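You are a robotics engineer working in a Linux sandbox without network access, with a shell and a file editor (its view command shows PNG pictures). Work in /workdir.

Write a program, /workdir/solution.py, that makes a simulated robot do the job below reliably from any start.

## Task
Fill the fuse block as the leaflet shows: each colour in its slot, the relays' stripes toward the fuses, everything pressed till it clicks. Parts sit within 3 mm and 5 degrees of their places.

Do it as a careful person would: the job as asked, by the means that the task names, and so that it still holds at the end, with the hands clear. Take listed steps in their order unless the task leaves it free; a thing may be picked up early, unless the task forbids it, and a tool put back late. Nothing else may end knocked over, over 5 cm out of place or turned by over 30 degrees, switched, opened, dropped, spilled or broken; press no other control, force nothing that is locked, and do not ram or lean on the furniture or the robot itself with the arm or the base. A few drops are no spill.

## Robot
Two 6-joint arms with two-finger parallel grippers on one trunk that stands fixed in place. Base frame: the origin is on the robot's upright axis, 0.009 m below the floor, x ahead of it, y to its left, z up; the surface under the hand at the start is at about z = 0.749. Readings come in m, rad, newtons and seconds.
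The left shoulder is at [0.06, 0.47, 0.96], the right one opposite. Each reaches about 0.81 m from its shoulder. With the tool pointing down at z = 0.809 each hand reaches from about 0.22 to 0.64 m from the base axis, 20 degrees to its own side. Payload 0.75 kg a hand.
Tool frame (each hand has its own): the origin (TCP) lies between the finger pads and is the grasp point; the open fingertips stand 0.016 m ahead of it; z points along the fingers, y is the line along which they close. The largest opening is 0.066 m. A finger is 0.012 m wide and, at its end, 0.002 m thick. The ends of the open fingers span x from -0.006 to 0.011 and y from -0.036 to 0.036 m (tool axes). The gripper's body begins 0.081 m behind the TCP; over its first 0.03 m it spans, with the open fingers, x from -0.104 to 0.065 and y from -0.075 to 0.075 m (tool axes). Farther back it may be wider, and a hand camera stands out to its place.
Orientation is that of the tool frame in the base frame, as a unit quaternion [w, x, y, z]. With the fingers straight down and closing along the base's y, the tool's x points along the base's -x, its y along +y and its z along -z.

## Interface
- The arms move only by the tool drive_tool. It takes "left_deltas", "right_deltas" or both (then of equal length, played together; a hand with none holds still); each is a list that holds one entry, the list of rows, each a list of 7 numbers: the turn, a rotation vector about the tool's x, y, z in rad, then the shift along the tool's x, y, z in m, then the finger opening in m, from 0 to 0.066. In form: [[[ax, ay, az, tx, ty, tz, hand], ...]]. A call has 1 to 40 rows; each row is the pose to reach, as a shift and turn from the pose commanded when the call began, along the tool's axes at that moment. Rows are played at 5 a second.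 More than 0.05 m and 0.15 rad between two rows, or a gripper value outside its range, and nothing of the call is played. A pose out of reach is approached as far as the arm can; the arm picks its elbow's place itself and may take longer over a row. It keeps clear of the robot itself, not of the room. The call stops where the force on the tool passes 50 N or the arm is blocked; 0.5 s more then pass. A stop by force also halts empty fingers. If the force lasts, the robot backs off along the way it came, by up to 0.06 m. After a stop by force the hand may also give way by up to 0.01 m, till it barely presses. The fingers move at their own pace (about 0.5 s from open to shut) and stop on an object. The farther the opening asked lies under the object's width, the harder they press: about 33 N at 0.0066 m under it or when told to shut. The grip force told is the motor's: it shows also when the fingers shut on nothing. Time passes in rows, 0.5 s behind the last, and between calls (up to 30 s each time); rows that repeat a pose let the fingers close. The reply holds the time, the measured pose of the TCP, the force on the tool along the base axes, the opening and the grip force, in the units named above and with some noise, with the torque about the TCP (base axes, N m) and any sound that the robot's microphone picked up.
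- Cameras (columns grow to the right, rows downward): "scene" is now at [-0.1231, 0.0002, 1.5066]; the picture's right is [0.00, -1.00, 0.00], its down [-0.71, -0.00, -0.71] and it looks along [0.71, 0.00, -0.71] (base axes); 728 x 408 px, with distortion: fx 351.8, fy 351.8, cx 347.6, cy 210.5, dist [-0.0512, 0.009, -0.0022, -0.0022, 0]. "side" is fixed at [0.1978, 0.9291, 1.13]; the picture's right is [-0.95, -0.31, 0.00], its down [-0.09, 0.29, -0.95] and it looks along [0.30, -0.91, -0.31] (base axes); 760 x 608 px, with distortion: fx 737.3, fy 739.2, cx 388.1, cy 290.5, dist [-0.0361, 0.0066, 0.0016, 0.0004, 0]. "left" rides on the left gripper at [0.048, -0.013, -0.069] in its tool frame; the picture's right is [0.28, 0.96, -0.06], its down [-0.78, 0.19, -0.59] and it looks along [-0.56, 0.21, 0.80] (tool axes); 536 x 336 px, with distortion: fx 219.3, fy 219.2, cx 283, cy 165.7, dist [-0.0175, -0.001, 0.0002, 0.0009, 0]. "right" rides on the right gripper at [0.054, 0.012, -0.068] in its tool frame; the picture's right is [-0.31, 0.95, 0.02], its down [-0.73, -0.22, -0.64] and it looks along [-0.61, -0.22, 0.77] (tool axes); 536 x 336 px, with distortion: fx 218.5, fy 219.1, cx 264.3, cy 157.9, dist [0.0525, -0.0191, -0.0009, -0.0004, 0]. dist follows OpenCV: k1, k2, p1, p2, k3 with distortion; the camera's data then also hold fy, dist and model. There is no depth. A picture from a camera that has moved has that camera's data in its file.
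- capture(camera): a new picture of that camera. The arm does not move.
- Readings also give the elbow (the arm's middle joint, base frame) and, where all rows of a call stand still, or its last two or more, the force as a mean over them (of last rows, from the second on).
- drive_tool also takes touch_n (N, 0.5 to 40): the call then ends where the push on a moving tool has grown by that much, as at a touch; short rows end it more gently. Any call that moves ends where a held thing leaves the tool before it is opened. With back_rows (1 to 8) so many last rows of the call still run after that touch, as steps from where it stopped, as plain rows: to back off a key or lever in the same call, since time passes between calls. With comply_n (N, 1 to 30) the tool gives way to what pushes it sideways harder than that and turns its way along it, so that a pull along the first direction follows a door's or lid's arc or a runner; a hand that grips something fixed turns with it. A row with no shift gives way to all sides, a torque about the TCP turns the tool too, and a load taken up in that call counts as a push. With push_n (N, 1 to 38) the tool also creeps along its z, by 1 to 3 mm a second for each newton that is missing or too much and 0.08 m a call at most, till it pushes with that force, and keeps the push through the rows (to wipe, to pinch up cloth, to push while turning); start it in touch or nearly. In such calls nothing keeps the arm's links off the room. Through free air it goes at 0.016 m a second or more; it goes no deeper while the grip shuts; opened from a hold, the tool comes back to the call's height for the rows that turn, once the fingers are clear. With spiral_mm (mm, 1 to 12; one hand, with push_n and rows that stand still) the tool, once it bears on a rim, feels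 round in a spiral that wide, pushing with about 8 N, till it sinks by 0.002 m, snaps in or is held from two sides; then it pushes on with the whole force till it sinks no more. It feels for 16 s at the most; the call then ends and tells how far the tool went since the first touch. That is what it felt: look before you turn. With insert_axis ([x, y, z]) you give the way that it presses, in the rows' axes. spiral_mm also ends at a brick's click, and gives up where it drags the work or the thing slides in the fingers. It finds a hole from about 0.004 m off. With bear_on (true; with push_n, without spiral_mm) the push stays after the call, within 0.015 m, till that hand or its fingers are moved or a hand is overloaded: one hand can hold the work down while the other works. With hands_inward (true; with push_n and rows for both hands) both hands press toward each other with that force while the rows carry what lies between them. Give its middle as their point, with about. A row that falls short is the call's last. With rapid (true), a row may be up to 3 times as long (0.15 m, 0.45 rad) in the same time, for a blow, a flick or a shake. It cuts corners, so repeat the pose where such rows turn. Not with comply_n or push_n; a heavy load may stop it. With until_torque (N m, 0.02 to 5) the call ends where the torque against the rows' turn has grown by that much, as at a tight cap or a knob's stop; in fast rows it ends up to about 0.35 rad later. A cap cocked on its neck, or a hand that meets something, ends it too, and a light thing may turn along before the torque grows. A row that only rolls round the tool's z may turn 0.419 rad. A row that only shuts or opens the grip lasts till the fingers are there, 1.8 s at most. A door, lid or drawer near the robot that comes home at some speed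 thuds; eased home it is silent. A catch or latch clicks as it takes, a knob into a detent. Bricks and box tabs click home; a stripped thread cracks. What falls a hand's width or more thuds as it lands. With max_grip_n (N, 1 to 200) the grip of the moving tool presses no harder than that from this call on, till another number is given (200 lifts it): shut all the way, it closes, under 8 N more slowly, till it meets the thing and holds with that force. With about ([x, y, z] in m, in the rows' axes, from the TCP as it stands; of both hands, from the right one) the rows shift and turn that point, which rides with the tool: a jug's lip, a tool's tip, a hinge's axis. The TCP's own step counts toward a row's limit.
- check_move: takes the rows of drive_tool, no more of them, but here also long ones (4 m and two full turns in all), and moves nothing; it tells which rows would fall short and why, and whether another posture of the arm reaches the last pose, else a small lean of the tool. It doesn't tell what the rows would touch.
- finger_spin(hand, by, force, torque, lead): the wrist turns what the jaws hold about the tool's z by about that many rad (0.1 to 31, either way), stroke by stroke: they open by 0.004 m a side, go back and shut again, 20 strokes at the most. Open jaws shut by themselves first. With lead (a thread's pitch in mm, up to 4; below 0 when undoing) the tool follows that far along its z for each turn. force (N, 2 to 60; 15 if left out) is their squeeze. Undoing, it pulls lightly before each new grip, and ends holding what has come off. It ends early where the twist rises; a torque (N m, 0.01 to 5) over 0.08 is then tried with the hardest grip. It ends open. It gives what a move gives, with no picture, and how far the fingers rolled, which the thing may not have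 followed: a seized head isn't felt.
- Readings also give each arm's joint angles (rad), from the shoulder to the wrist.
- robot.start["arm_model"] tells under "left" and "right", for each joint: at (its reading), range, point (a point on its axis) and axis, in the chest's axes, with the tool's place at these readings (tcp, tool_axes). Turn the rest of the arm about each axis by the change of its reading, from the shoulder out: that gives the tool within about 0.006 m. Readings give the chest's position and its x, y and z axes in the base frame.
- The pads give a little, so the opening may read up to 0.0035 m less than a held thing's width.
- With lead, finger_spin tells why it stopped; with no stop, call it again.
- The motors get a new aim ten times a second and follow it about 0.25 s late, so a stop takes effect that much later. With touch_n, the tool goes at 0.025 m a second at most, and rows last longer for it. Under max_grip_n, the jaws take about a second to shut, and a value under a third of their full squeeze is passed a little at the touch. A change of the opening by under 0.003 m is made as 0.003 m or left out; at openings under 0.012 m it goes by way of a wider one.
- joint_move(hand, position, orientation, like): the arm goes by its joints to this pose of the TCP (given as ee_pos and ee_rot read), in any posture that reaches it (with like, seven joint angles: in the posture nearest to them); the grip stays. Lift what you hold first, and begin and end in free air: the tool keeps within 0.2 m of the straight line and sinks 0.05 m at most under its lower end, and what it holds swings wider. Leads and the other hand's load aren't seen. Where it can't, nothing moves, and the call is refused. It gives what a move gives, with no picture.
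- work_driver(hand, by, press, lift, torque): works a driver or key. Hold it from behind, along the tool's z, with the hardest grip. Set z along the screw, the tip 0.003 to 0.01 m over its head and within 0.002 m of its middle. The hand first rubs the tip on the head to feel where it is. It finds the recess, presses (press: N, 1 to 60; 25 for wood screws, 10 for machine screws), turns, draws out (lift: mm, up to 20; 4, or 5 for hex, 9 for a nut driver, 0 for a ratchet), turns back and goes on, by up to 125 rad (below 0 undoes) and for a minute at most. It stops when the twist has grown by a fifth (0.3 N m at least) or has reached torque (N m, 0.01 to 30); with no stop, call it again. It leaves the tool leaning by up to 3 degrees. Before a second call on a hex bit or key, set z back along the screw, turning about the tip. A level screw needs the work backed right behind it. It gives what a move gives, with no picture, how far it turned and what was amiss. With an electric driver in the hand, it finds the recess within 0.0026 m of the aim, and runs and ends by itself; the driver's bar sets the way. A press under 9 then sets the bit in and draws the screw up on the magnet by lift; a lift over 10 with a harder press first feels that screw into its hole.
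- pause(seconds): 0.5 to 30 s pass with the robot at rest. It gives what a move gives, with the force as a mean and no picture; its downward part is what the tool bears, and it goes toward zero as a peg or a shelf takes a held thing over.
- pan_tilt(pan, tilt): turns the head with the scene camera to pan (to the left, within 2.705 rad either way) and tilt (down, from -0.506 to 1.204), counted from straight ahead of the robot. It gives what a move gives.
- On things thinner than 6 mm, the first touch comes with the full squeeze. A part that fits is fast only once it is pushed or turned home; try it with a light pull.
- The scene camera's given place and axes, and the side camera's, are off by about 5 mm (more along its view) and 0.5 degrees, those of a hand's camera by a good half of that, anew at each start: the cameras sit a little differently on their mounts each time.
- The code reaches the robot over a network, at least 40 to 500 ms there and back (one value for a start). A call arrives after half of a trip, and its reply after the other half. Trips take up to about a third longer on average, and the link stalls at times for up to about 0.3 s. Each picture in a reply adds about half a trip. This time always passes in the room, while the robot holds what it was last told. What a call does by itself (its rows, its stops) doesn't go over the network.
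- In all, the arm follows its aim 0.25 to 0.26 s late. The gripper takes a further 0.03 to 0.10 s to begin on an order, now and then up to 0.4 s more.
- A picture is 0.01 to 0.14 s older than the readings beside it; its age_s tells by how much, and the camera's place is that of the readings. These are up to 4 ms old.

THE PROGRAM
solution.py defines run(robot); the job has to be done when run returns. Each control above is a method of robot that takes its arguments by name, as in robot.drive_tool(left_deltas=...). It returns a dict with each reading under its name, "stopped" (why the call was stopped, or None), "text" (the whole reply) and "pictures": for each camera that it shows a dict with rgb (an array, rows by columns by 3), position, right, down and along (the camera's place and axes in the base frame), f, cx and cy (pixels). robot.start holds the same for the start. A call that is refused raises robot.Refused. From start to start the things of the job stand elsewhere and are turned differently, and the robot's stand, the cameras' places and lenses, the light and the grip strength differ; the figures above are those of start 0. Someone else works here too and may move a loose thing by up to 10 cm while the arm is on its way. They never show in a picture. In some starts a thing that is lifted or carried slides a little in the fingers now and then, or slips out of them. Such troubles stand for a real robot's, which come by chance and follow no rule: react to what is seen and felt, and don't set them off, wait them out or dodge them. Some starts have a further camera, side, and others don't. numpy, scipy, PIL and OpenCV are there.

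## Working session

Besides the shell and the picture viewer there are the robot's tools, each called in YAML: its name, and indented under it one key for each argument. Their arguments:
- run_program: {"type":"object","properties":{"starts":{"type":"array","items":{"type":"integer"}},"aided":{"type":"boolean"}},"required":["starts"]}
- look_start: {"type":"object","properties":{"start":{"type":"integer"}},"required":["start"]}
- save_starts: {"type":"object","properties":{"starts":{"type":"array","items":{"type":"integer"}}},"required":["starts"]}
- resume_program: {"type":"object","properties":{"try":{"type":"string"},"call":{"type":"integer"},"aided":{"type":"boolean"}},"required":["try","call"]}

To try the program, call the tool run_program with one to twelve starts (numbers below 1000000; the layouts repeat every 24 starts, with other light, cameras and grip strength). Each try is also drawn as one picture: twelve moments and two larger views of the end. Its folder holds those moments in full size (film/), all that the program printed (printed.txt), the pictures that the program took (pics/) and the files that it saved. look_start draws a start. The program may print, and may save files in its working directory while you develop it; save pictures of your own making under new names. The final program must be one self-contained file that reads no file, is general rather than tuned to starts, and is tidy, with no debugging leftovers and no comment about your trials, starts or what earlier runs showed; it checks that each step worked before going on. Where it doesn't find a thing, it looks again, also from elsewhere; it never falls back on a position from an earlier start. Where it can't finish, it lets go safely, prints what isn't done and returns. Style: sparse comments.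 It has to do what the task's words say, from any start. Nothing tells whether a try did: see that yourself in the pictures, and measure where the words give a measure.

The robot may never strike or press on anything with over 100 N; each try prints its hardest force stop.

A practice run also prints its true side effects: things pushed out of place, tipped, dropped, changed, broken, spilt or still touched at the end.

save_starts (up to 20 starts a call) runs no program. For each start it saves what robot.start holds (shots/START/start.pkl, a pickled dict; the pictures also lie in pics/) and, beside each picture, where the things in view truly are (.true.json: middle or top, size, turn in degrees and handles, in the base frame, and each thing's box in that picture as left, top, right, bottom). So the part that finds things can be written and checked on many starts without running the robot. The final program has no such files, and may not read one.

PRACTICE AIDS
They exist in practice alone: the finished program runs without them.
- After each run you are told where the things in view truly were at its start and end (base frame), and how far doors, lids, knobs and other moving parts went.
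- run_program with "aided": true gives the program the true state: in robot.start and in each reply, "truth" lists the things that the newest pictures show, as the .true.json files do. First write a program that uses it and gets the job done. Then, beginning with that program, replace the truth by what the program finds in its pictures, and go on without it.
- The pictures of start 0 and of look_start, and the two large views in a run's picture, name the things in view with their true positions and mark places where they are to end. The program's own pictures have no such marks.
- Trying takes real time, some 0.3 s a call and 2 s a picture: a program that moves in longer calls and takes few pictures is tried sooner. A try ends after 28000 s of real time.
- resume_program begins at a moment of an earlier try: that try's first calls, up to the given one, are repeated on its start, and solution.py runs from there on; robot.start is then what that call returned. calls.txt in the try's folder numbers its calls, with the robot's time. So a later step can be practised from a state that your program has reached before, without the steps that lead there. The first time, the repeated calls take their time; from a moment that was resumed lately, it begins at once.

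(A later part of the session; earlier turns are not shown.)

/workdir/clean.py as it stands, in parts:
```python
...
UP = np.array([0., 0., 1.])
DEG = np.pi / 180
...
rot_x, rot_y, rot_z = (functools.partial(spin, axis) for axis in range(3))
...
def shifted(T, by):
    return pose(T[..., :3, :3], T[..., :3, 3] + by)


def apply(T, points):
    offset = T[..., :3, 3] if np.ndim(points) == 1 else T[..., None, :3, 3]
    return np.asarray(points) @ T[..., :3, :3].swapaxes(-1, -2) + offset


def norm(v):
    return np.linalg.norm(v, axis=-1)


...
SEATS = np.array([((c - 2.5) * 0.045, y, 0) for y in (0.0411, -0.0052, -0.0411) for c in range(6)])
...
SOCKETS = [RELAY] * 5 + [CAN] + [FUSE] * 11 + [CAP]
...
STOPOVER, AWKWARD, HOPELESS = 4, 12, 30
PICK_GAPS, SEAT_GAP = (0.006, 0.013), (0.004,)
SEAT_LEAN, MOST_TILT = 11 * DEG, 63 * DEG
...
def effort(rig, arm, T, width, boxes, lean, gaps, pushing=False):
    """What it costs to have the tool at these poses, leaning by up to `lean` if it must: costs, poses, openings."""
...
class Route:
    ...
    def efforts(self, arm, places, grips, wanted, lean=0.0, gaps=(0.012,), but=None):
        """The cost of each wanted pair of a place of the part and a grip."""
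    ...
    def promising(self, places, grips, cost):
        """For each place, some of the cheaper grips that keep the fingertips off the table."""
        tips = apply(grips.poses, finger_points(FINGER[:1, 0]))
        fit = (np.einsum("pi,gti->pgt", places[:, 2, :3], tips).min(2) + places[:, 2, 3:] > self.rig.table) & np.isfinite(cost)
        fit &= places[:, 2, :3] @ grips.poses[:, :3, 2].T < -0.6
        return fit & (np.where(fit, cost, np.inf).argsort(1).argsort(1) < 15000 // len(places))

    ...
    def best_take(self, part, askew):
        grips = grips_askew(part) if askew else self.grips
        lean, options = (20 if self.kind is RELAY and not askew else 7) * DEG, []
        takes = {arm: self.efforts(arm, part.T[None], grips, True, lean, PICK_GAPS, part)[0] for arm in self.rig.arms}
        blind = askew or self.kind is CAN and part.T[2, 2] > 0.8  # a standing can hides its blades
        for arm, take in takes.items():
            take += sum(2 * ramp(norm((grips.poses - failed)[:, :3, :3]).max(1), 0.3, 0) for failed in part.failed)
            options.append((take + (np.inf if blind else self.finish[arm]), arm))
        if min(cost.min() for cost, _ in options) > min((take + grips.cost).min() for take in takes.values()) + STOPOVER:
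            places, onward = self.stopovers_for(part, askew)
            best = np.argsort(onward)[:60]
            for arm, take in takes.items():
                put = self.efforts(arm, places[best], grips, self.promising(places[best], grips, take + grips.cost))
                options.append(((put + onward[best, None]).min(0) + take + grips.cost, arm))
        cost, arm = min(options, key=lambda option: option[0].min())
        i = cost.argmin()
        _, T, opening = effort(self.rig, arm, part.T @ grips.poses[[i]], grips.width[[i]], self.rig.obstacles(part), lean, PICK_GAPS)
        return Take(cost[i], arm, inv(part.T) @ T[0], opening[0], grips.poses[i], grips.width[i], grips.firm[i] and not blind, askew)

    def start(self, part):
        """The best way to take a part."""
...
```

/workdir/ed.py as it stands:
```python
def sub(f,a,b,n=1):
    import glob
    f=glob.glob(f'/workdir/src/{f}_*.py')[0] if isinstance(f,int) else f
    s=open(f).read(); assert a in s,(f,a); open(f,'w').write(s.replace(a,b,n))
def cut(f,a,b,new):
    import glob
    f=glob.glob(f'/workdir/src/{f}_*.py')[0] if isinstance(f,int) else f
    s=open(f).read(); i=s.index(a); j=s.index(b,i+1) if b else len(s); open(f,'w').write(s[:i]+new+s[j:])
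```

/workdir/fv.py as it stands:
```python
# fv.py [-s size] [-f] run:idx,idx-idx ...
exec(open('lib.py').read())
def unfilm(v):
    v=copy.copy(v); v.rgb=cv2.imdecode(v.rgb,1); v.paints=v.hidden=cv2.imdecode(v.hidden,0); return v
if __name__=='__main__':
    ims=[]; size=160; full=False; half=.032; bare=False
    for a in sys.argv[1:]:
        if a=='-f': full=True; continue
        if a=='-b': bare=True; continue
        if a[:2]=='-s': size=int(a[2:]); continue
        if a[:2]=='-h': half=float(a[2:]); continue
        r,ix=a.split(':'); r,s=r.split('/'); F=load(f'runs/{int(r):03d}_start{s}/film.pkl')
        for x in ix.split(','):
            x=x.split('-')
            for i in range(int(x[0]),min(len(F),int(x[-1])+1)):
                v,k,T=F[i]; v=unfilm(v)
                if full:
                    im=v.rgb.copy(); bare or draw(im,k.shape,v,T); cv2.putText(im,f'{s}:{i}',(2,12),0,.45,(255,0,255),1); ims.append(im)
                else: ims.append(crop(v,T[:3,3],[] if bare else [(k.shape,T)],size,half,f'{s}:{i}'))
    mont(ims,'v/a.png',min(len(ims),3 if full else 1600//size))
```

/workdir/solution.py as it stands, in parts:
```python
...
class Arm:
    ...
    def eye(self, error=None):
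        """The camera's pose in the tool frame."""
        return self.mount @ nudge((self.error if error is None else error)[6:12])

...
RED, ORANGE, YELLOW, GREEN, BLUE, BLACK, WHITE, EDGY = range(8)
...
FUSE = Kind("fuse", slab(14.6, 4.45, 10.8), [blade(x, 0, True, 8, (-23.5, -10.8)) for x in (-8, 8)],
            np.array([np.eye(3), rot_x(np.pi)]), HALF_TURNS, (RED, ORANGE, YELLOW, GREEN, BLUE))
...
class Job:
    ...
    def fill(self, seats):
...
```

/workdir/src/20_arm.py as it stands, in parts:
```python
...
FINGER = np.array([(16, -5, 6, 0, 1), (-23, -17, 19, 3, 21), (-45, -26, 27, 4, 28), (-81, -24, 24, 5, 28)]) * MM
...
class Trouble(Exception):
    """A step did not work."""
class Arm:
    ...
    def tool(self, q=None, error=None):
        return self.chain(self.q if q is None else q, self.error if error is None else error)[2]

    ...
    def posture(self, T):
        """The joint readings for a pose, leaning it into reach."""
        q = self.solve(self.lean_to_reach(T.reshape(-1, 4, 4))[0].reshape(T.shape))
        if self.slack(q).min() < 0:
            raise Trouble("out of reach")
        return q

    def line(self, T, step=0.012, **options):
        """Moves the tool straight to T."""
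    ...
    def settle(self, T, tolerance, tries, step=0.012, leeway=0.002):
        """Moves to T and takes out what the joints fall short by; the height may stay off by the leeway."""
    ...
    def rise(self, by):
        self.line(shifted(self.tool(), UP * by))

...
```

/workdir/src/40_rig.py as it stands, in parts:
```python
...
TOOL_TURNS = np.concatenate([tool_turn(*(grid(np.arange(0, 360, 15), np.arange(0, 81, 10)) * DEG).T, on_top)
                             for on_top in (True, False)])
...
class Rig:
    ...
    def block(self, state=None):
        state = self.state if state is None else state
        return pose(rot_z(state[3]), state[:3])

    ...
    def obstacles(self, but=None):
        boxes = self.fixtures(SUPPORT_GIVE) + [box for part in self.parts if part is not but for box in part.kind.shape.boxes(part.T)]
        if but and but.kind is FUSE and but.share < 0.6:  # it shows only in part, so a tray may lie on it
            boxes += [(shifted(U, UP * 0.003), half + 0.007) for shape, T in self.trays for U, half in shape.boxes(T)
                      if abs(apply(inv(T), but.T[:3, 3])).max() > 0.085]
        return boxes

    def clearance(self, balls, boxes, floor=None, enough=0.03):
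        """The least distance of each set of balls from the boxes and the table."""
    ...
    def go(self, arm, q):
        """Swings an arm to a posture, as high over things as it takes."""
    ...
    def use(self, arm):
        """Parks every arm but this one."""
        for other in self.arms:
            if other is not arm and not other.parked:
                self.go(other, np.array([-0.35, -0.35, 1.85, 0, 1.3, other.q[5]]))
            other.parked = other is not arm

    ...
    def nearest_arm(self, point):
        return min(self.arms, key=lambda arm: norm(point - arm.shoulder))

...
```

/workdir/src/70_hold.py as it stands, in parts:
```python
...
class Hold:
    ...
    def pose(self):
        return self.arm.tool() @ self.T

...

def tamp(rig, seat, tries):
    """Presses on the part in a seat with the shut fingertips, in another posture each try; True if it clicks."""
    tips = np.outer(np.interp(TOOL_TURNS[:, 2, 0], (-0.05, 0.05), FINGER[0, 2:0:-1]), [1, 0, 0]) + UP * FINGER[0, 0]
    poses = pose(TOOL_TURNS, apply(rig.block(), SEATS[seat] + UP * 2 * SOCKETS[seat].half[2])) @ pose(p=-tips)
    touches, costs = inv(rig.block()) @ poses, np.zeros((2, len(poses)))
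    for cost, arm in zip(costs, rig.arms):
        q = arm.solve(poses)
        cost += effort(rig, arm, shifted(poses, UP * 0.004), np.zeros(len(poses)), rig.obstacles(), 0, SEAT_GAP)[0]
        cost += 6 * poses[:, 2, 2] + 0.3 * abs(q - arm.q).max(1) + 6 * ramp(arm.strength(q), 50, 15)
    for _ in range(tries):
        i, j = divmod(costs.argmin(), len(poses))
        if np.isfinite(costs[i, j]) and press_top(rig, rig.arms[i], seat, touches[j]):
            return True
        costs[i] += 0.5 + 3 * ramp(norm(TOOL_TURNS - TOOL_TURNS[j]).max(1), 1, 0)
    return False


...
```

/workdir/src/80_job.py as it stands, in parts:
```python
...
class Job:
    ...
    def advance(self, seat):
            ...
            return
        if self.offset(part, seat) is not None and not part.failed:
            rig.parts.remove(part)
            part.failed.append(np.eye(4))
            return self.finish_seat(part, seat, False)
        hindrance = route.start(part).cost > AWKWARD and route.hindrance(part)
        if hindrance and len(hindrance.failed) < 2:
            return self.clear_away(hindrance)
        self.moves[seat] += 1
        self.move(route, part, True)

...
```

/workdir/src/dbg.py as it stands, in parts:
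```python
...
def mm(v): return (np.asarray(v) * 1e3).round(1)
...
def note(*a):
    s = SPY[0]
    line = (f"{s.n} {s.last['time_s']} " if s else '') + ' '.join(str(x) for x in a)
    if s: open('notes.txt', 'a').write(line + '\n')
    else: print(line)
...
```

```bash
cd /workdir && python3 - <<'E'
from ed import *
sub(60,'''            best = np.argsort(onward)[:60]
            for arm, take in takes.items():
                put = self.efforts(arm, places[best], grips, self.promising(places[best], grips, take + grips.cost))
''','''            best = np.argsort(onward)[:60]
            places = shifted(places[best], UP * 0.003 * askew)
            for arm, take in takes.items():
                put = self.efforts(arm, places, grips, self.promising(places, grips, take + grips.cost))
''')
sub(70,'''def tamp(rig, seat, tries):
    """Presses on the part in a seat with the shut fingertips, in another posture each try; True if it clicks."""
    tips = np.outer(np.interp(TOOL_TURNS[:, 2, 0], (-0.05, 0.05), FINGER[0, 2:0:-1]), [1, 0, 0]) + UP * FINGER[0, 0]
    poses = pose(TOOL_TURNS, apply(rig.block(), SEATS[seat] + UP * 2 * SOCKETS[seat].half[2])) @ pose(p=-tips)
''','''def touching(point):
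    """Poses of the tool, from all round, whose shut fingertips rest on a point."""
    tips = np.outer(np.interp(TOOL_TURNS[:, 2, 0], (-0.05, 0.05), FINGER[0, 2:0:-1]), [1, 0, 0]) + UP * FINGER[0, 0]
    return pose(TOOL_TURNS, point) @ pose(p=-tips)


def drag(rig, part):
    """Draws a part that can't be gripped where it lies toward the open, with the shut fingertips on its top."""
    boxes, middle = rig.obstacles(part), part.T[:3, 3]
    arm, ways = rig.nearest_arm(middle), 0.03 * rot_z(np.arange(0, 360, 15) * DEG)[:, 0]
    points = apply(part.T, part.kind.shape.points) + np.multiply.outer((0.3, 0.6, 1), ways)[:, :, None]
    room = rig.clearance((points[..., None, :], np.zeros(1)), boxes, 0)
    merit = room[-1].mean(1) + 2 * np.minimum(room, 0).min((0, 2)) + 0.002 * np.random.rand(len(ways))
    merit -= 0.2 * np.maximum(norm(middle + ways - arm.shoulder), 0.7)
    poses = touching(middle + UP / (abs(part.T[2, :3]) / part.kind.half).max())
    for way in ways[np.argsort(-merit)[:6]]:
        cost = sum(effort(rig, arm, T, np.zeros(len(T)), boxes, SEAT_LEAN, SEAT_GAP)[0] for T in (poses, shifted(poses, way)))
        if np.isfinite(cost.min()):
            break
    else:
        raise Trouble("there is no way to get at the part")
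    T = poses[np.argmin(cost + 3 * poses[:, 2, 2])]
    note("  DRAG", mm(way), round(cost.min(), 1), round(np.arccos(-T[2, 2] * .9999) / DEG))
    rig.use(arm)
    arm.grip = 0.0
    rig.go(arm, arm.posture(shifted(T, UP * 0.035)))
    arm.settle(shifted(T, UP * 0.006), 0.002, 2)
    arm.line(T, 0.003, push=5)
    arm.line(shifted(arm.tool(), way), 0.004, push=5)
    part.T, part.checked, part.failed = shifted(part.T, way), False, []
    arm.rise(0.035)


def tamp(rig, seat, tries):
    """Presses on the part in a seat with the shut fingertips, in another posture each try; True if it clicks."""
    poses = touching(apply(rig.block(), SEATS[seat] + UP * 2 * SOCKETS[seat].half[2]))
''')
sub(80,'''        self.moves[seat] += 1
''','''        hemmed_in = route.start(part).cost > HOPELESS or len(part.failed) > 3
        if hemmed_in and part.worth > 0.65 and part.T[2, 3] < rig.state[2] and self.idle % 3:
            return drag(rig, part)
        self.moves[seat] += 1
''')
E
python3 t80.py | grep -E "^(True|False)"; grep -h " take " runs/04*/notes.txt runs/05*/notes.txt | awk '$4>20' | cut -c1-120; cat mk.sh
```

```text
False inf left 61 [-0. -4. -4.] 29.2 35.2
True inf left 27 [-2.6 -1.3 -8.5] 34.5 40.5
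False left 288 -13.8 30 [(2, np.float64(-13.8))]
False right none
True left 2775 -2.2 38 [(2, np.float64(-1.7)), (3, np.float64(-1.9)), (14, np.float64(-2.2))]
True right none
False inf left 63 [-0. -4. -4.] 29.2 35.2
True 32.83907088693973 left 41 [ 5.5  2.3 -8.8] 42.8 50.3
False left 288 -14.2 30 [(2, np.float64(-14.2)), (5, np.float64(0.1)), (7, np.float64(-9.1))]
False right none
True left 2755 -2.1 38 [(2, np.float64(-1.8)), (3, np.float64(-2.0)), (30, np.float64(-2.1))]
True right none
468 858.8  take 20.2 tilt 20 94 lean 0 askew [ 0.6 -1.3 -5.4] 41.0 54.0
365 678.5  take 20.2 tilt 20 95 lean 0 askew [ 0.6 -1.4 -5.4] 41.1 54.1
#!/bin/bash
# usage: mk.sh LIMIT [run call]
cd /workdir; cat src/[1-9]*.py src/dbg.py > solution.py
echo "LIMIT=${1:-999}; RESUME=$([ -n "$2" ] && echo "('$2',$3)" || echo None)" >> solution.py; python3 -m py_compile solution.py
```

```bash
cd /workdir && ./mk.sh 14 051_start1012 82 && cat >> solution.py <<'E'
def work(self):
    rig = self.rig
    rig.parts = [p for p in rig.parts if not (p.kind is FUSE and p.colour == ORANGE and p.T[1, 3] > 0.13)]
    self.order = [16] + [s for s in self.order if s != 16]
    self.fill([16, 1])
    for seat in (1, 16):
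        if seat in rig.seated:
            kind, home = rig.seated.pop(seat); self.clicked.discard(seat)
            p = copy.copy([p for p in rig.parts if p.kind is kind][0]); p.T, p.colour, p.failed, p.hue = rig.block() @ home, self.colours[seat], [np.eye(4)], 31
            rig.parts.append(p)
            self.fill([seat])
Job.work = work
E
```

```text
(no output)
```

resume_program:
  try: "runs/051_start1012"
  call: 82

```text
start 1012: the program ran to its end; ended at 514 s after 207 calls; force stops 0; side effects: none; picture: runs/052_start1012/film.png
truly, at the start (base frame, m): fuse block middle [0.521, -0.037, 0.783], turned -104.0 degrees; cube relay middle [0.497, -0.466, 0.763], turned 21.0 degrees; cube relay middle [0.472, -0.321, 0.777], turned 73.0 degrees; cube relay middle [0.456, -0.243, 0.777], turned -91.0 degrees; cube relay middle [0.593, -0.385, 0.763], turned 74.0 degrees; cube relay middle [0.597, -0.332, 0.763], turned 22.0 degrees; flasher can middle [0.436, -0.426, 0.764], turned 95.0 degrees; blade fuse middle [0.307, 0.067, 0.753], turned 13.0 degrees; blade fuse middle [0.697, 0.398, 0.753], turned 13.0 degrees; blade fuse middle [0.64, 0.091, 0.756], turned 72.0 degrees; blade fuse middle [0.394, 0.243, 0.753], turned -88.0 degrees; blade fuse middle [0.456, 0.363, 0.753], turned 13.0 degrees; blade fuse middle [0.402, -0.016, 0.753], turned -113.0 degrees; blade fuse middle [0.54, 0.228, 0.776], turned -106.0 degrees; blade fuse middle [0.582, 0.216, 0.776], turned -106.0 degrees; blade fuse middle [0.519, 0.427, 0.753], turned -140.0 degrees
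truly, at the end (base frame, m): fuse block middle [0.514, -0.039, 0.783], turned -103.0 degrees; cube relay middle [0.497, -0.466, 0.763], turned 21.0 degrees; cube relay middle [0.472, -0.321, 0.777], turned 73.0 degrees; cube relay middle [0.456, -0.243, 0.777], turned -91.0 degrees; cube relay middle [0.593, -0.385, 0.763], turned 74.0 degrees; cube relay middle [0.569, 0.017, 0.806], turned -105.0 degrees; flasher can middle [0.436, -0.426, 0.764], turned 95.0 degrees; blade fuse middle [0.307, 0.067, 0.753], turned 13.0 degrees; blade fuse middle [0.697, 0.398, 0.753], turned 13.0 degrees; blade fuse middle [0.458, -0.096, 0.804], turned 77.0 degrees; blade fuse middle [0.394, 0.243, 0.753], turned -88.0 degrees; blade fuse middle [0.456, 0.363, 0.753], turned 13.0 degrees; blade fuse middle [0.402, -0.016, 0.753], turned -113.0 degrees; blade fuse middle [0.539, 0.228, 0.776], turned -106.0 degrees; blade fuse middle [0.582, 0.216, 0.776], turned -106.0 degrees; blade fuse middle [0.519, 0.427, 0.753], turned -140.0 degrees
steps 6
```

```bash
cd /workdir && cat runs/052_start1012/notes.txt | grep -v "settle" | cut -c1-220; python3 fv.py -s320 -h.09 52/1012:0-9
```

```text
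82 149.3 ==== seat 16 fuse orange cpu 2 wall 94 rss 130
82 149.3  plan inf 0 orange-fuse(0.64,0.09,t99,w0.83)
89 166.0  inspect left 3 orange-fuse(0.64,0.09,t99,w0.83) -> orange-fuse(0.64,0.09,t98,w0.78) [ 0.  -0.1 -0.6] 0.06 33 f0 f1 f2
89 166.0   DRAG [-7.8 29.   0. ] 2.8 30
95 184.2 ==== seat 16 fuse orange cpu 9 wall 128 rss 162
95 184.2  plan 14.5 0 orange-fuse(0.64,0.12,t98,w0.78)
101 199.3  inspect left 3 orange-fuse(0.64,0.12,t98,w0.78) -> orange-fuse(0.64,0.11,t97,w0.81) [  3.7 -12.2  -0.4] 0.13 33 f3 f4 f5
101 199.3  take 15.6 tilt 32 103 lean 0 askew [-7.2 -2.5 -8.3] 39.1 52.1
103 205.9   hover 0.78 [ 0.1  0.4 -0.1] f6
107 213.2   shut -4.8 [ -0.2  -0.2   2.4  -4.3 -13.8  -9.8]
111 222.2   down [ 0.6 -1.1 -0.4]
112 223.4   release 12.0 [17.7 17.5 17.4 17.3 17.2 17.1 17.  17.  16.9]
113 224.9     withdraw [-1.5  1.8 -0.2] [1.8, -2.5, -3.9] 0.2
114 226.5     withdraw [-0.2  1.4 -0.6] [-0.9, 0.5, -4.7] 0.2
115 226.5   clings 0.22 f7
115 226.5 ==== seat 16 fuse orange cpu 18 wall 170 rss 185
115 226.5  plan 1.8 0 orange-fuse(0.27,-0.01,t90,w0.81)
122 240.8  inspect right 3 orange-fuse(0.27,-0.01,t90,w0.81) -> orange-fuse(0.27,-0.01,t90,w0.93) [-1.2  0.9  1.2] 0.35 23 f8 f9 f10
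122 240.8  take 1.4 tilt 52 38 lean 0  [-0. -3. -1.] 29.2 42.2
124 244.7   hover 0.83 [ 0.3  0.5 -0.7] f11
128 250.7   shut -1.1 [ 3.7  3.   1.3 -5.8 13.6 -1. ]
130 252.9   held 0.85 [-0.9  0.1 -0.3] [-0.   0.1  0. ] f12
132 257.2   held 0.76 [-0.4 -0.2  0.1] [-0.   0.2  0. ] f13
132 257.2   block 24 1.5 [ 0.1 -0.3  0.1  0.5]
134 260.0   held 0.74 [-0.4  0.3  0. ] [-0.   0.1  0. ] f14
134 260.0   block 24 0.6 [0.2 0.2 0.  0.1]
140 269.7   height -0.7 [-1.9 -0.2] False
141 274.4   height -2.0 [-0.3 -1.3] False
142 275.6   press 12 7.4 [-0.5, -1.4, 9.3] 194 False
143 276.7   press 20 5.5 [0.3, -0.8, 17.9] 193 False
144 277.8    # drive_tool ['heard: snap']
144 277.8   press 27 1.0 [1.7, 0.4, 22.7] 190 True
146 279.9   release 12.0 [3.4 3.4 3.4 3.4 3.4 3.4 3.4 3.4 3.4]
147 281.5     withdraw [0.1 0.1 1.1] [1.6, 1.8, -4.0] -0.2
148 283.0     withdraw [-0.5 -0.2  1.1] [0.0, 0.3, -3.9] -0.2
148 283.0 SEATED 16
148 283.0 ==== seat 1 relay white cpu 22 wall 226 rss 201
148 283.0  plan 3.4 4.4 1 white-relay(0.59,-0.33,t90,w0.82)
154 294.8  inspect right 3 white-relay(0.59,-0.33,t90,w0.82) -> white-relay(0.59,-0.33,t90,w0.93) [-0.  -1.   0.2] 0.32 0 f15 f16 f17
154 294.8  take 4.4 tilt 36 54 lean 0  [ 8.  0. -1.] 27.6 40.6
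156 301.8   hover 0.77 [0.1 0.3 0. ] f18
159 306.7   shut -0.7 [-0.3 -0.7  0.4  5.3 -1.   1.3]
161 308.8   held 0.69 [-0.4 -0.4 -0.3] [ 0.  -0.1  0.1] f19
163 314.9   held 0.78 [0.4 0.1 0.3] [ 0.1 -0.2 -0. ] f20
163 314.9   block 8 0.7 [-0.2  0.4  0.   0. ]
165 317.4   held 0.78 [-0.1 -0.   0. ] [ 0.1 -0.1  0. ] f21
165 317.4   block 11 0.6 [-0.1  0.   0.1 -0.2]
170 324.5   height -2.0 [-1.1  0.9] False
171 329.3   height -4.0 [-0.  -0.1] False
172 330.4   press 12 6.6 [3.3, 2.7, 11.1] 48 False
173 331.6   press 20 5.6 [-0.7, 1.0, 18.7] 47 False
174 332.7   press 27 4.5 [4.1, 2.4, 26.1] 47 False
175 333.9    # drive_tool ['heard: snap']
175 333.9   press 33 0.2 [7.0, 6.7, 28.0] 45 True
177 336.0   release 12.0 [3.5 3.5 3.5 3.5 3.5 3.5 3.4 3.4 3.4]
178 337.5     withdraw [-0.8 -1.5 -0.6] [6.8, 5.5, -4.1] -0.1
179 339.1     withdraw [0.3 0.1 0.3] [4.7, 2.9, -4.0] -0.1
179 339.1 SEATED 1
179 339.1 ==== seat 1 relay white cpu 28 wall 292 rss 201
186 353.8  inspect left 3 white-relay(0.58,0.02,t0,w1.04) -> white-relay(0.58,0.02,t0,w0.82) [ 0.3 -0.4 -0.1] 0.25 0 f22 f23 f24
186 353.8  take 2.9 tilt 41 41 lean 0  [ 0.  0. -1.] 27.6 40.6
188 361.3   hover 0.88 [ 0.3 -0.1  0.1] f25
191 366.9   shut -0.7 [ 0.8 -0.1 -0.5  0.9 -1.5  0.7]
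192 368.0   press 12 -0.3 [-4.8, 5.9, 13.5] 79 False
193 369.1   press 20 -0.4 [-0.5, 2.6, 20.3] 79 False
194 370.3   press 27 -0.6 [1.5, -0.8, 26.1] 78 False
197 373.7   release 12.0 [3.8 3.8 3.8 3.8 3.8 3.8 3.7 3.7 3.7]
198 375.2     withdraw [-0.2  0.5 -0.1] [-0.2, 0.3, -3.7] -0.0
199 376.8     withdraw [-0.1  0.3 -0.4] [-0.8, -0.1, -3.6] -0.0
201 378.6   TAMP 0.83 f26
206 386.1     tips [1.6 1.4 2.3]
207 387.3   press 20 838.9 [0.2, 0.8, 19.3] 73 False
207 387.3     tips [ 1.   0.2 -0.5]
208 388.4   press 27 838.0 [4.3, -4.2, 28.5] 73 False
208 388.4     tips [ 1.3 -0.5 -1.4]
209 389.6   press 33 837.9 [-5.3, 4.8, 31.2] 73 False
209 389.6     tips [ 1.4 -0.7 -1.5]
210 390.7   press 38 837.8 [11.3, -12.4, 34.9] 72 False
210 390.7     tips [ 1.8 -0.7 -1.5]
211 391.8   press 43 837.6 [13.4, -13.1, 41.2] 72 False
211 391.8   TAMPED False [-1.1 -1.7 -1.7]
216 402.1   TAMP 0.8 f27
222 410.8     tips [-0.9  0.5  3.3]
223 412.0   press 20 841.9 [-4.0, -4.6, 18.9] 60 False
223 412.0     tips [-0.8  0.7  2.9]
224 413.1   press 27 841.9 [10.3, 9.4, 27.4] 60 False
224 413.1     tips [-0.9  0.8  2.9]
225 414.2   press 33 841.9 [9.5, 7.8, 31.8] 60 False
225 414.2     tips [-0.8  0.8  3. ]
226 415.4   press 38 841.9 [3.0, 3.6, 34.1] 60 False
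226 415.4     tips [-0.7  0.8  3. ]
227 416.5   press 43 841.9 [0.9, -0.4, 39.9] 61 False
227 416.5   TAMPED False [0.8 0.3 2.9]
236 435.1  inspect left 3 white-relay(0.57,0.03,t0,w0.82) -> white-relay(0.57,0.03,t0,w0.91) [ 0.5 -0.4 -3. ] 0.34 0 f28 f29 f30
236 435.1   SILENT [ 0.0005 -0.0004  0.    ]
236 435.1 SEATED 1
236 435.1 ==== seat 16 fuse orange cpu 35 wall 388 rss 226
243 451.7  inspect right 3 orange-fuse(0.46,-0.09,t0,w0.93) -> orange-fuse(0.46,-0.09,t0,w0.94) [ 0.  -0.8 -0.1] 0.25 26 f31 f32 f33
243 451.7  take 2.9 tilt 20 20 lean 0  [ 0.  0. -1.] 8.9 21.9
245 455.4   hover 0.86 [ 0.1 -0.2 -0.1] f34
249 461.4   shut -1.2 [ 1.6 -0.3 -1.4 -3.  10.2  0.3]
250 462.5   press 12 -0.1 [-3.6, -3.4, 12.3] 208 False
251 463.6   press 20 -0.1 [-0.1, 0.0, 19.5] 208 False
252 464.8   press 27 -0.1 [2.5, 2.0, 24.6] 208 False
255 468.4   release 12.0 [1.8 1.8 1.8 1.8 1.8 1.8 1.8 1.8 1.8]
256 470.0     withdraw [-0.1 -0.1  2.3] [-1.1, 0.9, -3.8] -0.3
257 471.5     withdraw [-0.3 -0.5  0.5] [-1.0, 0.7, -4.6] -0.3
259 473.1   TAMP 0.8 f35
264 480.4     tips [0.7 0.8 1.2]
265 481.6   press 20 836.1 [-6.3, -3.8, 19.4] 159 False
265 481.6     tips [1.2 1.4 0.3]
266 482.7   press 27 836.0 [1.9, 1.4, 28.9] 158 False
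266 482.7     tips [1.2 1.9 0.2]
267 484.1   press 33 835.8 [1.1, 2.3, 34.9] 158 False
267 484.1     tips [ 1.2  2.8 -0.1]
267 484.1   TAMPED False [ 2.3 -1.8 -0.1]
271 488.7   TAMP 0.79 f36
276 496.1     tips [0.2 1.1 0.5]
277 497.3   press 20 836.3 [4.1, 3.6, 23.3] 157 False
277 497.3     tips [0.2 1.1 0.4]
278 498.4   press 27 836.2 [1.4, 1.6, 28.4] 156 False
278 498.4     tips [0.1 1.1 0.3]
279 499.6   press 33 836.2 [-2.1, -1.0, 32.2] 157 False
279 499.6     tips [0.1 1.1 0.3]
280 500.7   press 38 836.2 [-2.1, -2.5, 36.5] 157 False
280 500.7   TAMPED False [ 0.7 -0.4  0.3]
288 510.1  inspect right 3 orange-fuse(0.46,-0.09,t0,w0.94) -> orange-fuse(0.46,-0.09,t0,w0.94) [-0.3 -0.4 -3.2] 0.25 27 f37 f38 f39
288 510.1   SILENT [-0.0003 -0.0004 -0.0002]
288 510.1 SEATED 16
```

View /workdir/v/a.png

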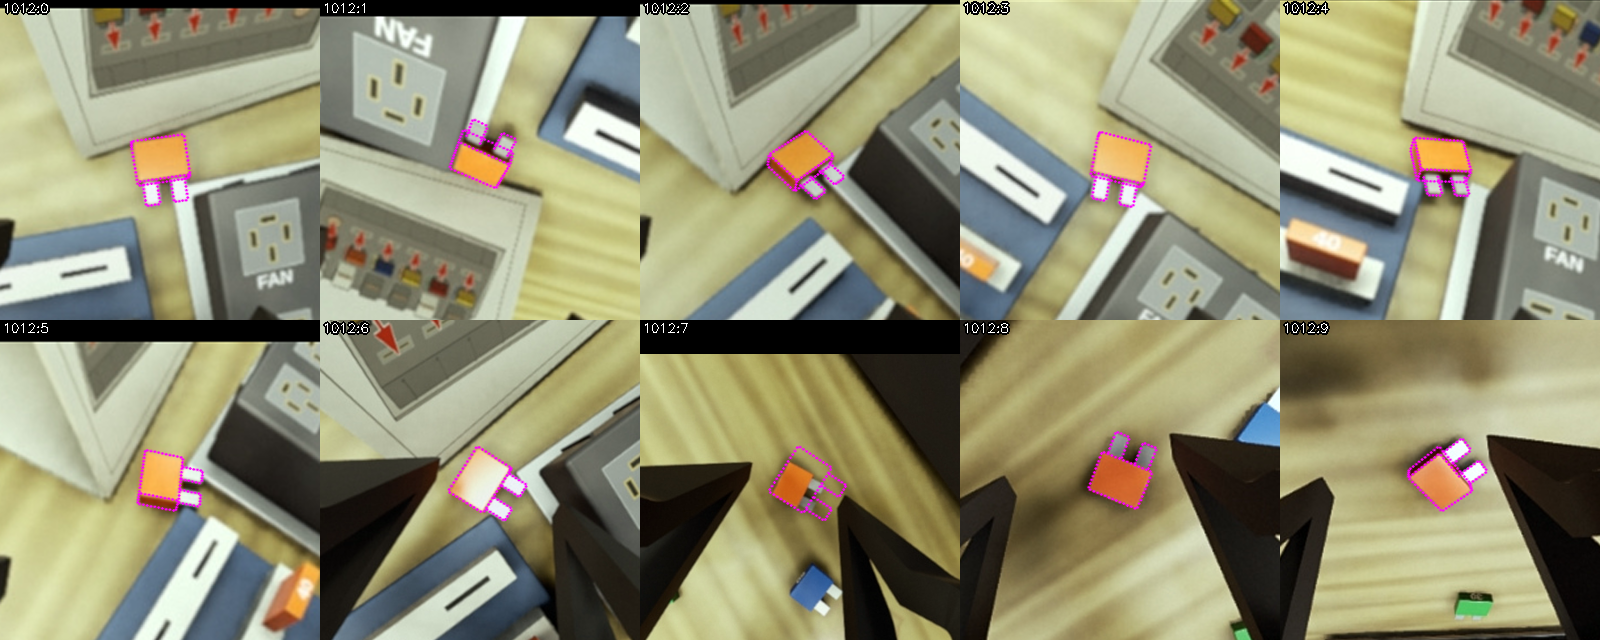

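```bash
cd /workdir && ./mk.sh 80 && cp -r src old/v42
```

```text
(no output)
```

run_program:
  starts: [1019,1020,1021,1022,1023,1024]

```text
start 1019: the program ran to its end; ended at 2309 s after 1176 calls; force stops 0; side effects: none; picture: runs/053_start1019/film.png
truly, at the start (base frame, m): fuse block middle [0.528, 0.052, 0.782], turned 130.0 degrees; cube relay middle [0.458, -0.16, 0.762], turned -80.0 degrees; cube relay middle [0.58, -0.153, 0.776], turned -79.0 degrees; cube relay middle [0.591, -0.206, 0.776], turned -94.0 degrees; cube relay middle [0.654, -0.315, 0.762], turned 13.0 degrees; cube relay middle [0.73, -0.297, 0.762], turned -132.0 degrees; flasher can middle [0.601, -0.26, 0.779], turned 101.0 degrees; blade fuse middle [0.453, 0.438, 0.752], turned -41.0 degrees; blade fuse middle [0.71, 0.389, 0.752], turned -103.0 degrees; blade fuse middle [0.521, 0.497, 0.752], turned -76.0 degrees; blade fuse middle [0.662, 0.455, 0.752], turned -25.0 degrees; blade fuse middle [0.258, 0.296, 0.752], turned -130.0 degrees; blade fuse middle [0.571, 0.252, 0.755], turned -9.0 degrees; blade fuse middle [0.485, 0.327, 0.775], turned -73.0 degrees; blade fuse middle [0.527, 0.339, 0.775], turned -73.0 degrees; blade fuse middle [0.385, 0.265, 0.752], turned 68.0 degrees
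truly, at the end (base frame, m): fuse block middle [0.528, 0.051, 0.782], turned 129.0 degrees; cube relay middle [0.51, 0.009, 0.806], turned 129.0 degrees; cube relay middle [0.454, 0.078, 0.806], turned 130.0 degrees; cube relay middle [0.568, -0.062, 0.807], turned 129.0 degrees; cube relay middle [0.482, 0.043, 0.805], turned 129.0 degrees; cube relay middle [0.539, -0.027, 0.806], turned 129.0 degrees; flasher can middle [0.425, 0.112, 0.808], turned 128.0 degrees; blade fuse middle [0.358, 0.007, 0.752], turned -1.0 degrees; blade fuse middle [0.461, 0.142, 0.803], turned -51.0 degrees; blade fuse middle [0.521, 0.497, 0.752], turned -76.0 degrees; blade fuse middle [0.263, 0.004, 0.752], turned 60.0 degrees; blade fuse middle [0.489, 0.107, 0.803], turned -51.0 degrees; blade fuse middle [0.575, 0.003, 0.803], turned 129.0 degrees; blade fuse middle [0.518, 0.072, 0.803], turned 129.0 degrees; blade fuse middle [0.602, 0.026, 0.804], turned -51.0 degrees; blade fuse middle [0.632, -0.01, 0.803], turned 129.0 degrees
cut short
steps 44

start 1020: the program ran to its end; ended at 1363 s after 838 calls; force stops 0; side effects: none; picture: runs/053_start1020/film.png
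truly, at the start (base frame, m): fuse block middle [0.489, 0.005, 0.778], turned -85.0 degrees; cube relay middle [0.412, -0.3, 0.758], turned -162.0 degrees; cube relay middle [0.422, 0.26, 0.766], turned 143.0 degrees; cube relay middle [0.458, 0.352, 0.772], turned -137.0 degrees; cube relay middle [0.385, -0.111, 0.758], turned -171.0 degrees; cube relay middle [0.698, -0.295, 0.758], turned -58.0 degrees; flasher can middle [0.548, -0.372, 0.759], turned 37.0 degrees; blade fuse middle [0.599, 0.239, 0.748], turned 123.0 degrees; blade fuse middle [0.631, 0.393, 0.748], turned -16.0 degrees; blade fuse middle [0.471, 0.423, 0.748], turned -6.0 degrees; blade fuse middle [0.321, 0.247, 0.748], turned -34.0 degrees; blade fuse middle [0.439, 0.192, 0.748], turned -95.0 degrees; blade fuse middle [0.328, 0.066, 0.748], turned 24.0 degrees; blade fuse middle [0.514, -0.261, 0.771], turned -75.0 degrees; blade fuse middle [0.531, -0.243, 0.762], turned 105.0 degrees; blade fuse middle [0.289, 0.346, 0.748], turned -122.0 degrees
truly, at the end (base frame, m): fuse block middle [0.489, 0.005, 0.778], turned -85.0 degrees; cube relay middle [0.527, 0.03, 0.802], turned -87.0 degrees; cube relay middle [0.534, -0.06, 0.802], turned -85.0 degrees; cube relay middle [0.52, 0.12, 0.802], turned -85.0 degrees; cube relay middle [0.53, -0.015, 0.802], turned -86.0 degrees; cube relay middle [0.523, 0.075, 0.802], turned -85.0 degrees; flasher can middle [0.537, -0.104, 0.805], turned -85.0 degrees; blade fuse middle [0.474, 0.116, 0.799], turned 95.0 degrees; blade fuse middle [0.477, 0.072, 0.799], turned 95.0 degrees; blade fuse middle [0.481, 0.027, 0.799], turned 95.0 degrees; blade fuse middle [0.484, -0.018, 0.799], turned 95.0 degrees; blade fuse middle [0.441, 0.069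, 0.799], turned 95.0 degrees; blade fuse middle [0.492, -0.108, 0.799], turned 95.0 degrees; blade fuse middle [0.438, 0.113, 0.799], turned -85.0 degrees; blade fuse middle [0.488, -0.063, 0.799], turned -85.0 degrees; blade fuse middle [0.445, 0.024, 0.799], turned 95.0 degrees
A step failed: the part slipped out
18 of 18 parts are seated.
steps 26

start 1021: the program ran to its end; ended at 1345 s after 860 calls; force stops 0; side effects: none; picture: runs/053_start1021/film.png
truly, at the start (base frame, m): fuse block middle [0.542, 0.064, 0.776], turned -85.0 degrees; cube relay middle [0.653, -0.368, 0.756], turned -44.0 degrees; cube relay middle [0.55, -0.206, 0.771], turned -50.0 degrees; cube relay middle [0.545, -0.151, 0.771], turned -137.0 degrees; cube relay middle [0.403, -0.21, 0.756], turned 14.0 degrees; cube relay middle [0.687, -0.236, 0.756], turned 146.0 degrees; flasher can middle [0.42, -0.166, 0.757], turned -80.0 degrees; blade fuse middle [0.381, 0.393, 0.749], turned -145.0 degrees; blade fuse middle [0.44, 0.411, 0.75], turned 118.0 degrees; blade fuse middle [0.592, 0.417, 0.746], turned -103.0 degrees; blade fuse middle [0.331, 0.214, 0.746], turned -171.0 degrees; blade fuse middle [0.428, -0.001, 0.746], turned -171.0 degrees; blade fuse middle [0.448, 0.247, 0.76], turned 97.0 degrees; blade fuse middle [0.461, 0.312, 0.769], turned -83.0 degrees; blade fuse middle [0.505, 0.317, 0.769], turned -83.0 degrees; blade fuse middle [0.689, 0.375, 0.746], turned -110.0 degrees
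truly, at the end (base frame, m): fuse block middle [0.542, 0.064, 0.776], turned -85.0 degrees; cube relay middle [0.572, 0.179, 0.8], turned -85.0 degrees; cube relay middle [0.587, 0.0, 0.801], turned -85.0 degrees; cube relay middle [0.584, 0.045, 0.8], turned -83.0 degrees; cube relay middle [0.58, 0.09, 0.8], turned -84.0 degrees; cube relay middle [0.576, 0.134, 0.8], turned -85.0 degrees; flasher can middle [0.591, -0.045, 0.803], turned -87.0 degrees; blade fuse middle [0.502, 0.038, 0.797], turned 95.0 degrees; blade fuse middle [0.546, -0.049, 0.797], turned 95.0 degrees; blade fuse middle [0.506, -0.007, 0.797], turned 95.0 degrees; blade fuse middle [0.538, 0.041, 0.797], turned 95.0 degrees; blade fuse middle [0.494, 0.128, 0.797], turned 95.0 degrees; blade fuse middle [0.53, 0.131, 0.798], turned 95.0 degrees; blade fuse middle [0.498, 0.083, 0.797], turned 95.0 degrees; blade fuse middle [0.542, -0.004, 0.797], turned -85.0 degrees; blade fuse middle [0.49, 0.172, 0.797], turned 95.0 degrees
18 of 18 parts are seated.
steps 26

start 1022: the program ran to its end; ended at 2180 s after 1096 calls; force stops 0; side effects: none; picture: runs/053_start1022/film.png
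truly, at the start (base frame, m): fuse block middle [0.578, -0.075, 0.766], turned -89.0 degrees; cube relay middle [0.679, -0.412, 0.746], turned 129.0 degrees; cube relay middle [0.541, -0.333, 0.76], turned 149.0 degrees; cube relay middle [0.537, -0.278, 0.76], turned -86.0 degrees; cube relay middle [0.671, -0.332, 0.746], turned 52.0 degrees; cube relay middle [0.474, -0.304, 0.754], turned 152.0 degrees; flasher can middle [0.405, -0.233, 0.747], turned -3.0 degrees; blade fuse middle [0.712, 0.216, 0.736], turned 180.0 degrees; blade fuse middle [0.687, 0.354, 0.736], turned 100.0 degrees; blade fuse middle [0.459, 0.39, 0.736], turned 86.0 degrees; blade fuse middle [0.731, 0.282, 0.736], turned -135.0 degrees; blade fuse middle [0.365, 0.016, 0.736], turned -55.0 degrees; blade fuse middle [0.486, 0.11, 0.738], turned -1.0 degrees; blade fuse middle [0.526, 0.214, 0.759], turned -84.0 degrees; blade fuse middle [0.57, 0.219, 0.759], turned -84.0 degrees; blade fuse middle [0.544, 0.411, 0.736], turned 162.0 degrees
truly, at the end (base frame, m): fuse block middle [0.578, -0.075, 0.766], turned -89.0 degrees; cube relay middle [0.618, -0.052, 0.79], turned -89.0 degrees; cube relay middle [0.617, -0.007, 0.79], turned -89.0 degrees; cube relay middle [0.616, 0.038, 0.789], turned -87.0 degrees; cube relay middle [0.618, -0.097, 0.79], turned -89.0 degrees; cube relay middle [0.62, -0.142, 0.789], turned -88.0 degrees; flasher can middle [0.621, -0.187, 0.793], turned -89.0 degrees; blade fuse middle [0.537, -0.099, 0.787], turned 91.0 degrees; blade fuse middle [0.575, -0.188, 0.787], turned 91.0 degrees; blade fuse middle [0.572, -0.053, 0.787], turned 91.0 degrees; blade fuse middle [0.536, -0.054, 0.787], turned 91.0 degrees; blade fuse middle [0.574,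 -0.143, 0.787], turned 91.0 degrees; blade fuse middle [0.571, -0.008, 0.787], turned 91.0 degrees; blade fuse middle [0.534, 0.037, 0.787], turned -89.0 degrees; blade fuse middle [0.535, -0.009, 0.787], turned -89.0 degrees; blade fuse middle [0.573, -0.098, 0.787], turned 91.0 degrees
A step failed: the part slipped out
18 of 18 parts are seated.
steps 32

start 1023: the program ran to its end; ended at 1587 s after 842 calls; force stops 0; side effects: none; picture: runs/053_start1023/film.png
truly, at the start (base frame, m): fuse block middle [0.503, 0.088, 0.778], turned -91.0 degrees; cube relay middle [0.374, 0.026, 0.758], turned 168.0 degrees; cube relay middle [0.483, -0.128, 0.772], turned -89.0 degrees; cube relay middle [0.484, -0.183, 0.772], turned 39.0 degrees; cube relay middle [0.365, -0.186, 0.758], turned -9.0 degrees; cube relay middle [0.369, -0.081, 0.758], turned 49.0 degrees; flasher can middle [0.607, -0.175, 0.759], turned -134.0 degrees; blade fuse middle [0.535, 0.52, 0.748], turned 175.0 degrees; blade fuse middle [0.439, 0.258, 0.753], turned 69.0 degrees; blade fuse middle [0.462, 0.454, 0.751], turned -165.0 degrees; blade fuse middle [0.333, 0.439, 0.748], turned 77.0 degrees; blade fuse middle [0.616, 0.44, 0.748], turned 102.0 degrees; blade fuse middle [0.696, 0.419, 0.748], turned -16.0 degrees; blade fuse middle [0.447, 0.356, 0.771], turned -81.0 degrees; blade fuse middle [0.491, 0.363, 0.771], turned -79.0 degrees; blade fuse middle [0.364, 0.304, 0.748], turned -69.0 degrees
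truly, at the end (base frame, m): fuse block middle [0.503, 0.088, 0.778], turned -91.0 degrees; cube relay middle [0.545, 0.199, 0.801], turned -92.0 degrees; cube relay middle [0.542, 0.019, 0.802], turned -91.0 degrees; cube relay middle [0.543, 0.109, 0.801], turned -91.0 degrees; cube relay middle [0.542, 0.064, 0.802], turned -91.0 degrees; cube relay middle [0.544, 0.154, 0.801], turned -91.0 degrees; flasher can middle [0.541, -0.026, 0.804], turned -91.0 degrees; blade fuse middle [0.461, 0.066, 0.799], turned 89.0 degrees; blade fuse middle [0.495, -0.024, 0.8], turned 89.0 degrees; blade fuse middle [0.46, 0.021, 0.799], turned 89.0 degrees; blade fuse middle [0.463, 0.201, 0.799], turned 89.0 degrees; blade fuse middle [0.462, 0.156, 0.799], turned 89.0 degrees; blade fuse middle [0.498, 0.155, 0.799], turned 89.0 degrees; blade fuse middle [0.497, 0.065, 0.799], turned 89.0 degrees; blade fuse middle [0.496, 0.02, 0.799], turned -91.0 degrees; blade fuse middle [0.462, 0.111, 0.799], turned 89.0 degrees
A step failed: the grip missed
18 of 18 parts are seated.
steps 27

start 1024: the program ran to its end; ended at 1558 s after 826 calls; force stops 0; side effects: none; picture: runs/053_start1024/film.png
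truly, at the start (base frame, m): fuse block middle [0.507, 0.086, 0.779], turned -64.0 degrees; cube relay middle [0.598, -0.325, 0.759], turned -11.0 degrees; cube relay middle [0.434, 0.399, 0.773], turned 150.0 degrees; cube relay middle [0.458, 0.35, 0.773], turned -13.0 degrees; cube relay middle [0.532, -0.327, 0.759], turned 56.0 degrees; cube relay middle [0.448, -0.22, 0.759], turned 76.0 degrees; flasher can middle [0.395, -0.076, 0.76], turned -40.0 degrees; blade fuse middle [0.335, 0.124, 0.749], turned -121.0 degrees; blade fuse middle [0.544, 0.503, 0.749], turned -91.0 degrees; blade fuse middle [0.271, 0.178, 0.749], turned -125.0 degrees; blade fuse middle [0.539, 0.443, 0.749], turned -93.0 degrees; blade fuse middle [0.308, 0.488, 0.749], turned 56.0 degrees; blade fuse middle [0.604, 0.233, 0.749], turned 104.0 degrees; blade fuse middle [0.574, -0.183, 0.772], turned -81.0 degrees; blade fuse middle [0.617, -0.176, 0.772], turned -81.0 degrees; blade fuse middle [0.456, 0.495, 0.749], turned 85.0 degrees
truly, at the end (base frame, m): fuse block middle [0.507, 0.086, 0.779], turned -64.0 degrees; cube relay middle [0.494, 0.205, 0.802], turned -64.0 degrees; cube relay middle [0.572, 0.043, 0.803], turned -65.0 degrees; cube relay middle [0.553, 0.083, 0.802], turned -65.0 degrees; cube relay middle [0.533, 0.124, 0.802], turned -64.0 degrees; cube relay middle [0.514, 0.164, 0.802], turned -64.0 degrees; flasher can middle [0.592, 0.002, 0.805], turned 114.0 degrees; blade fuse middle [0.453, 0.185, 0.8], turned 116.0 degrees; blade fuse middle [0.472, 0.145, 0.8], turned 116.0 degrees; blade fuse middle [0.492, 0.104, 0.8], turned 116.0 degrees; blade fuse middle [0.42, 0.17, 0.8], turned 116.0 degrees; blade fuse middle [0.44, 0.129, 0.8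], turned 116.0 degrees; blade fuse middle [0.551, -0.018, 0.8], turned 116.0 degrees; blade fuse middle [0.512, 0.063, 0.8], turned -64.0 degrees; blade fuse middle [0.531, 0.022, 0.8], turned -64.0 degrees; blade fuse middle [0.459, 0.088, 0.8], turned 116.0 degrees
18 of 18 parts are seated.
steps 26
```

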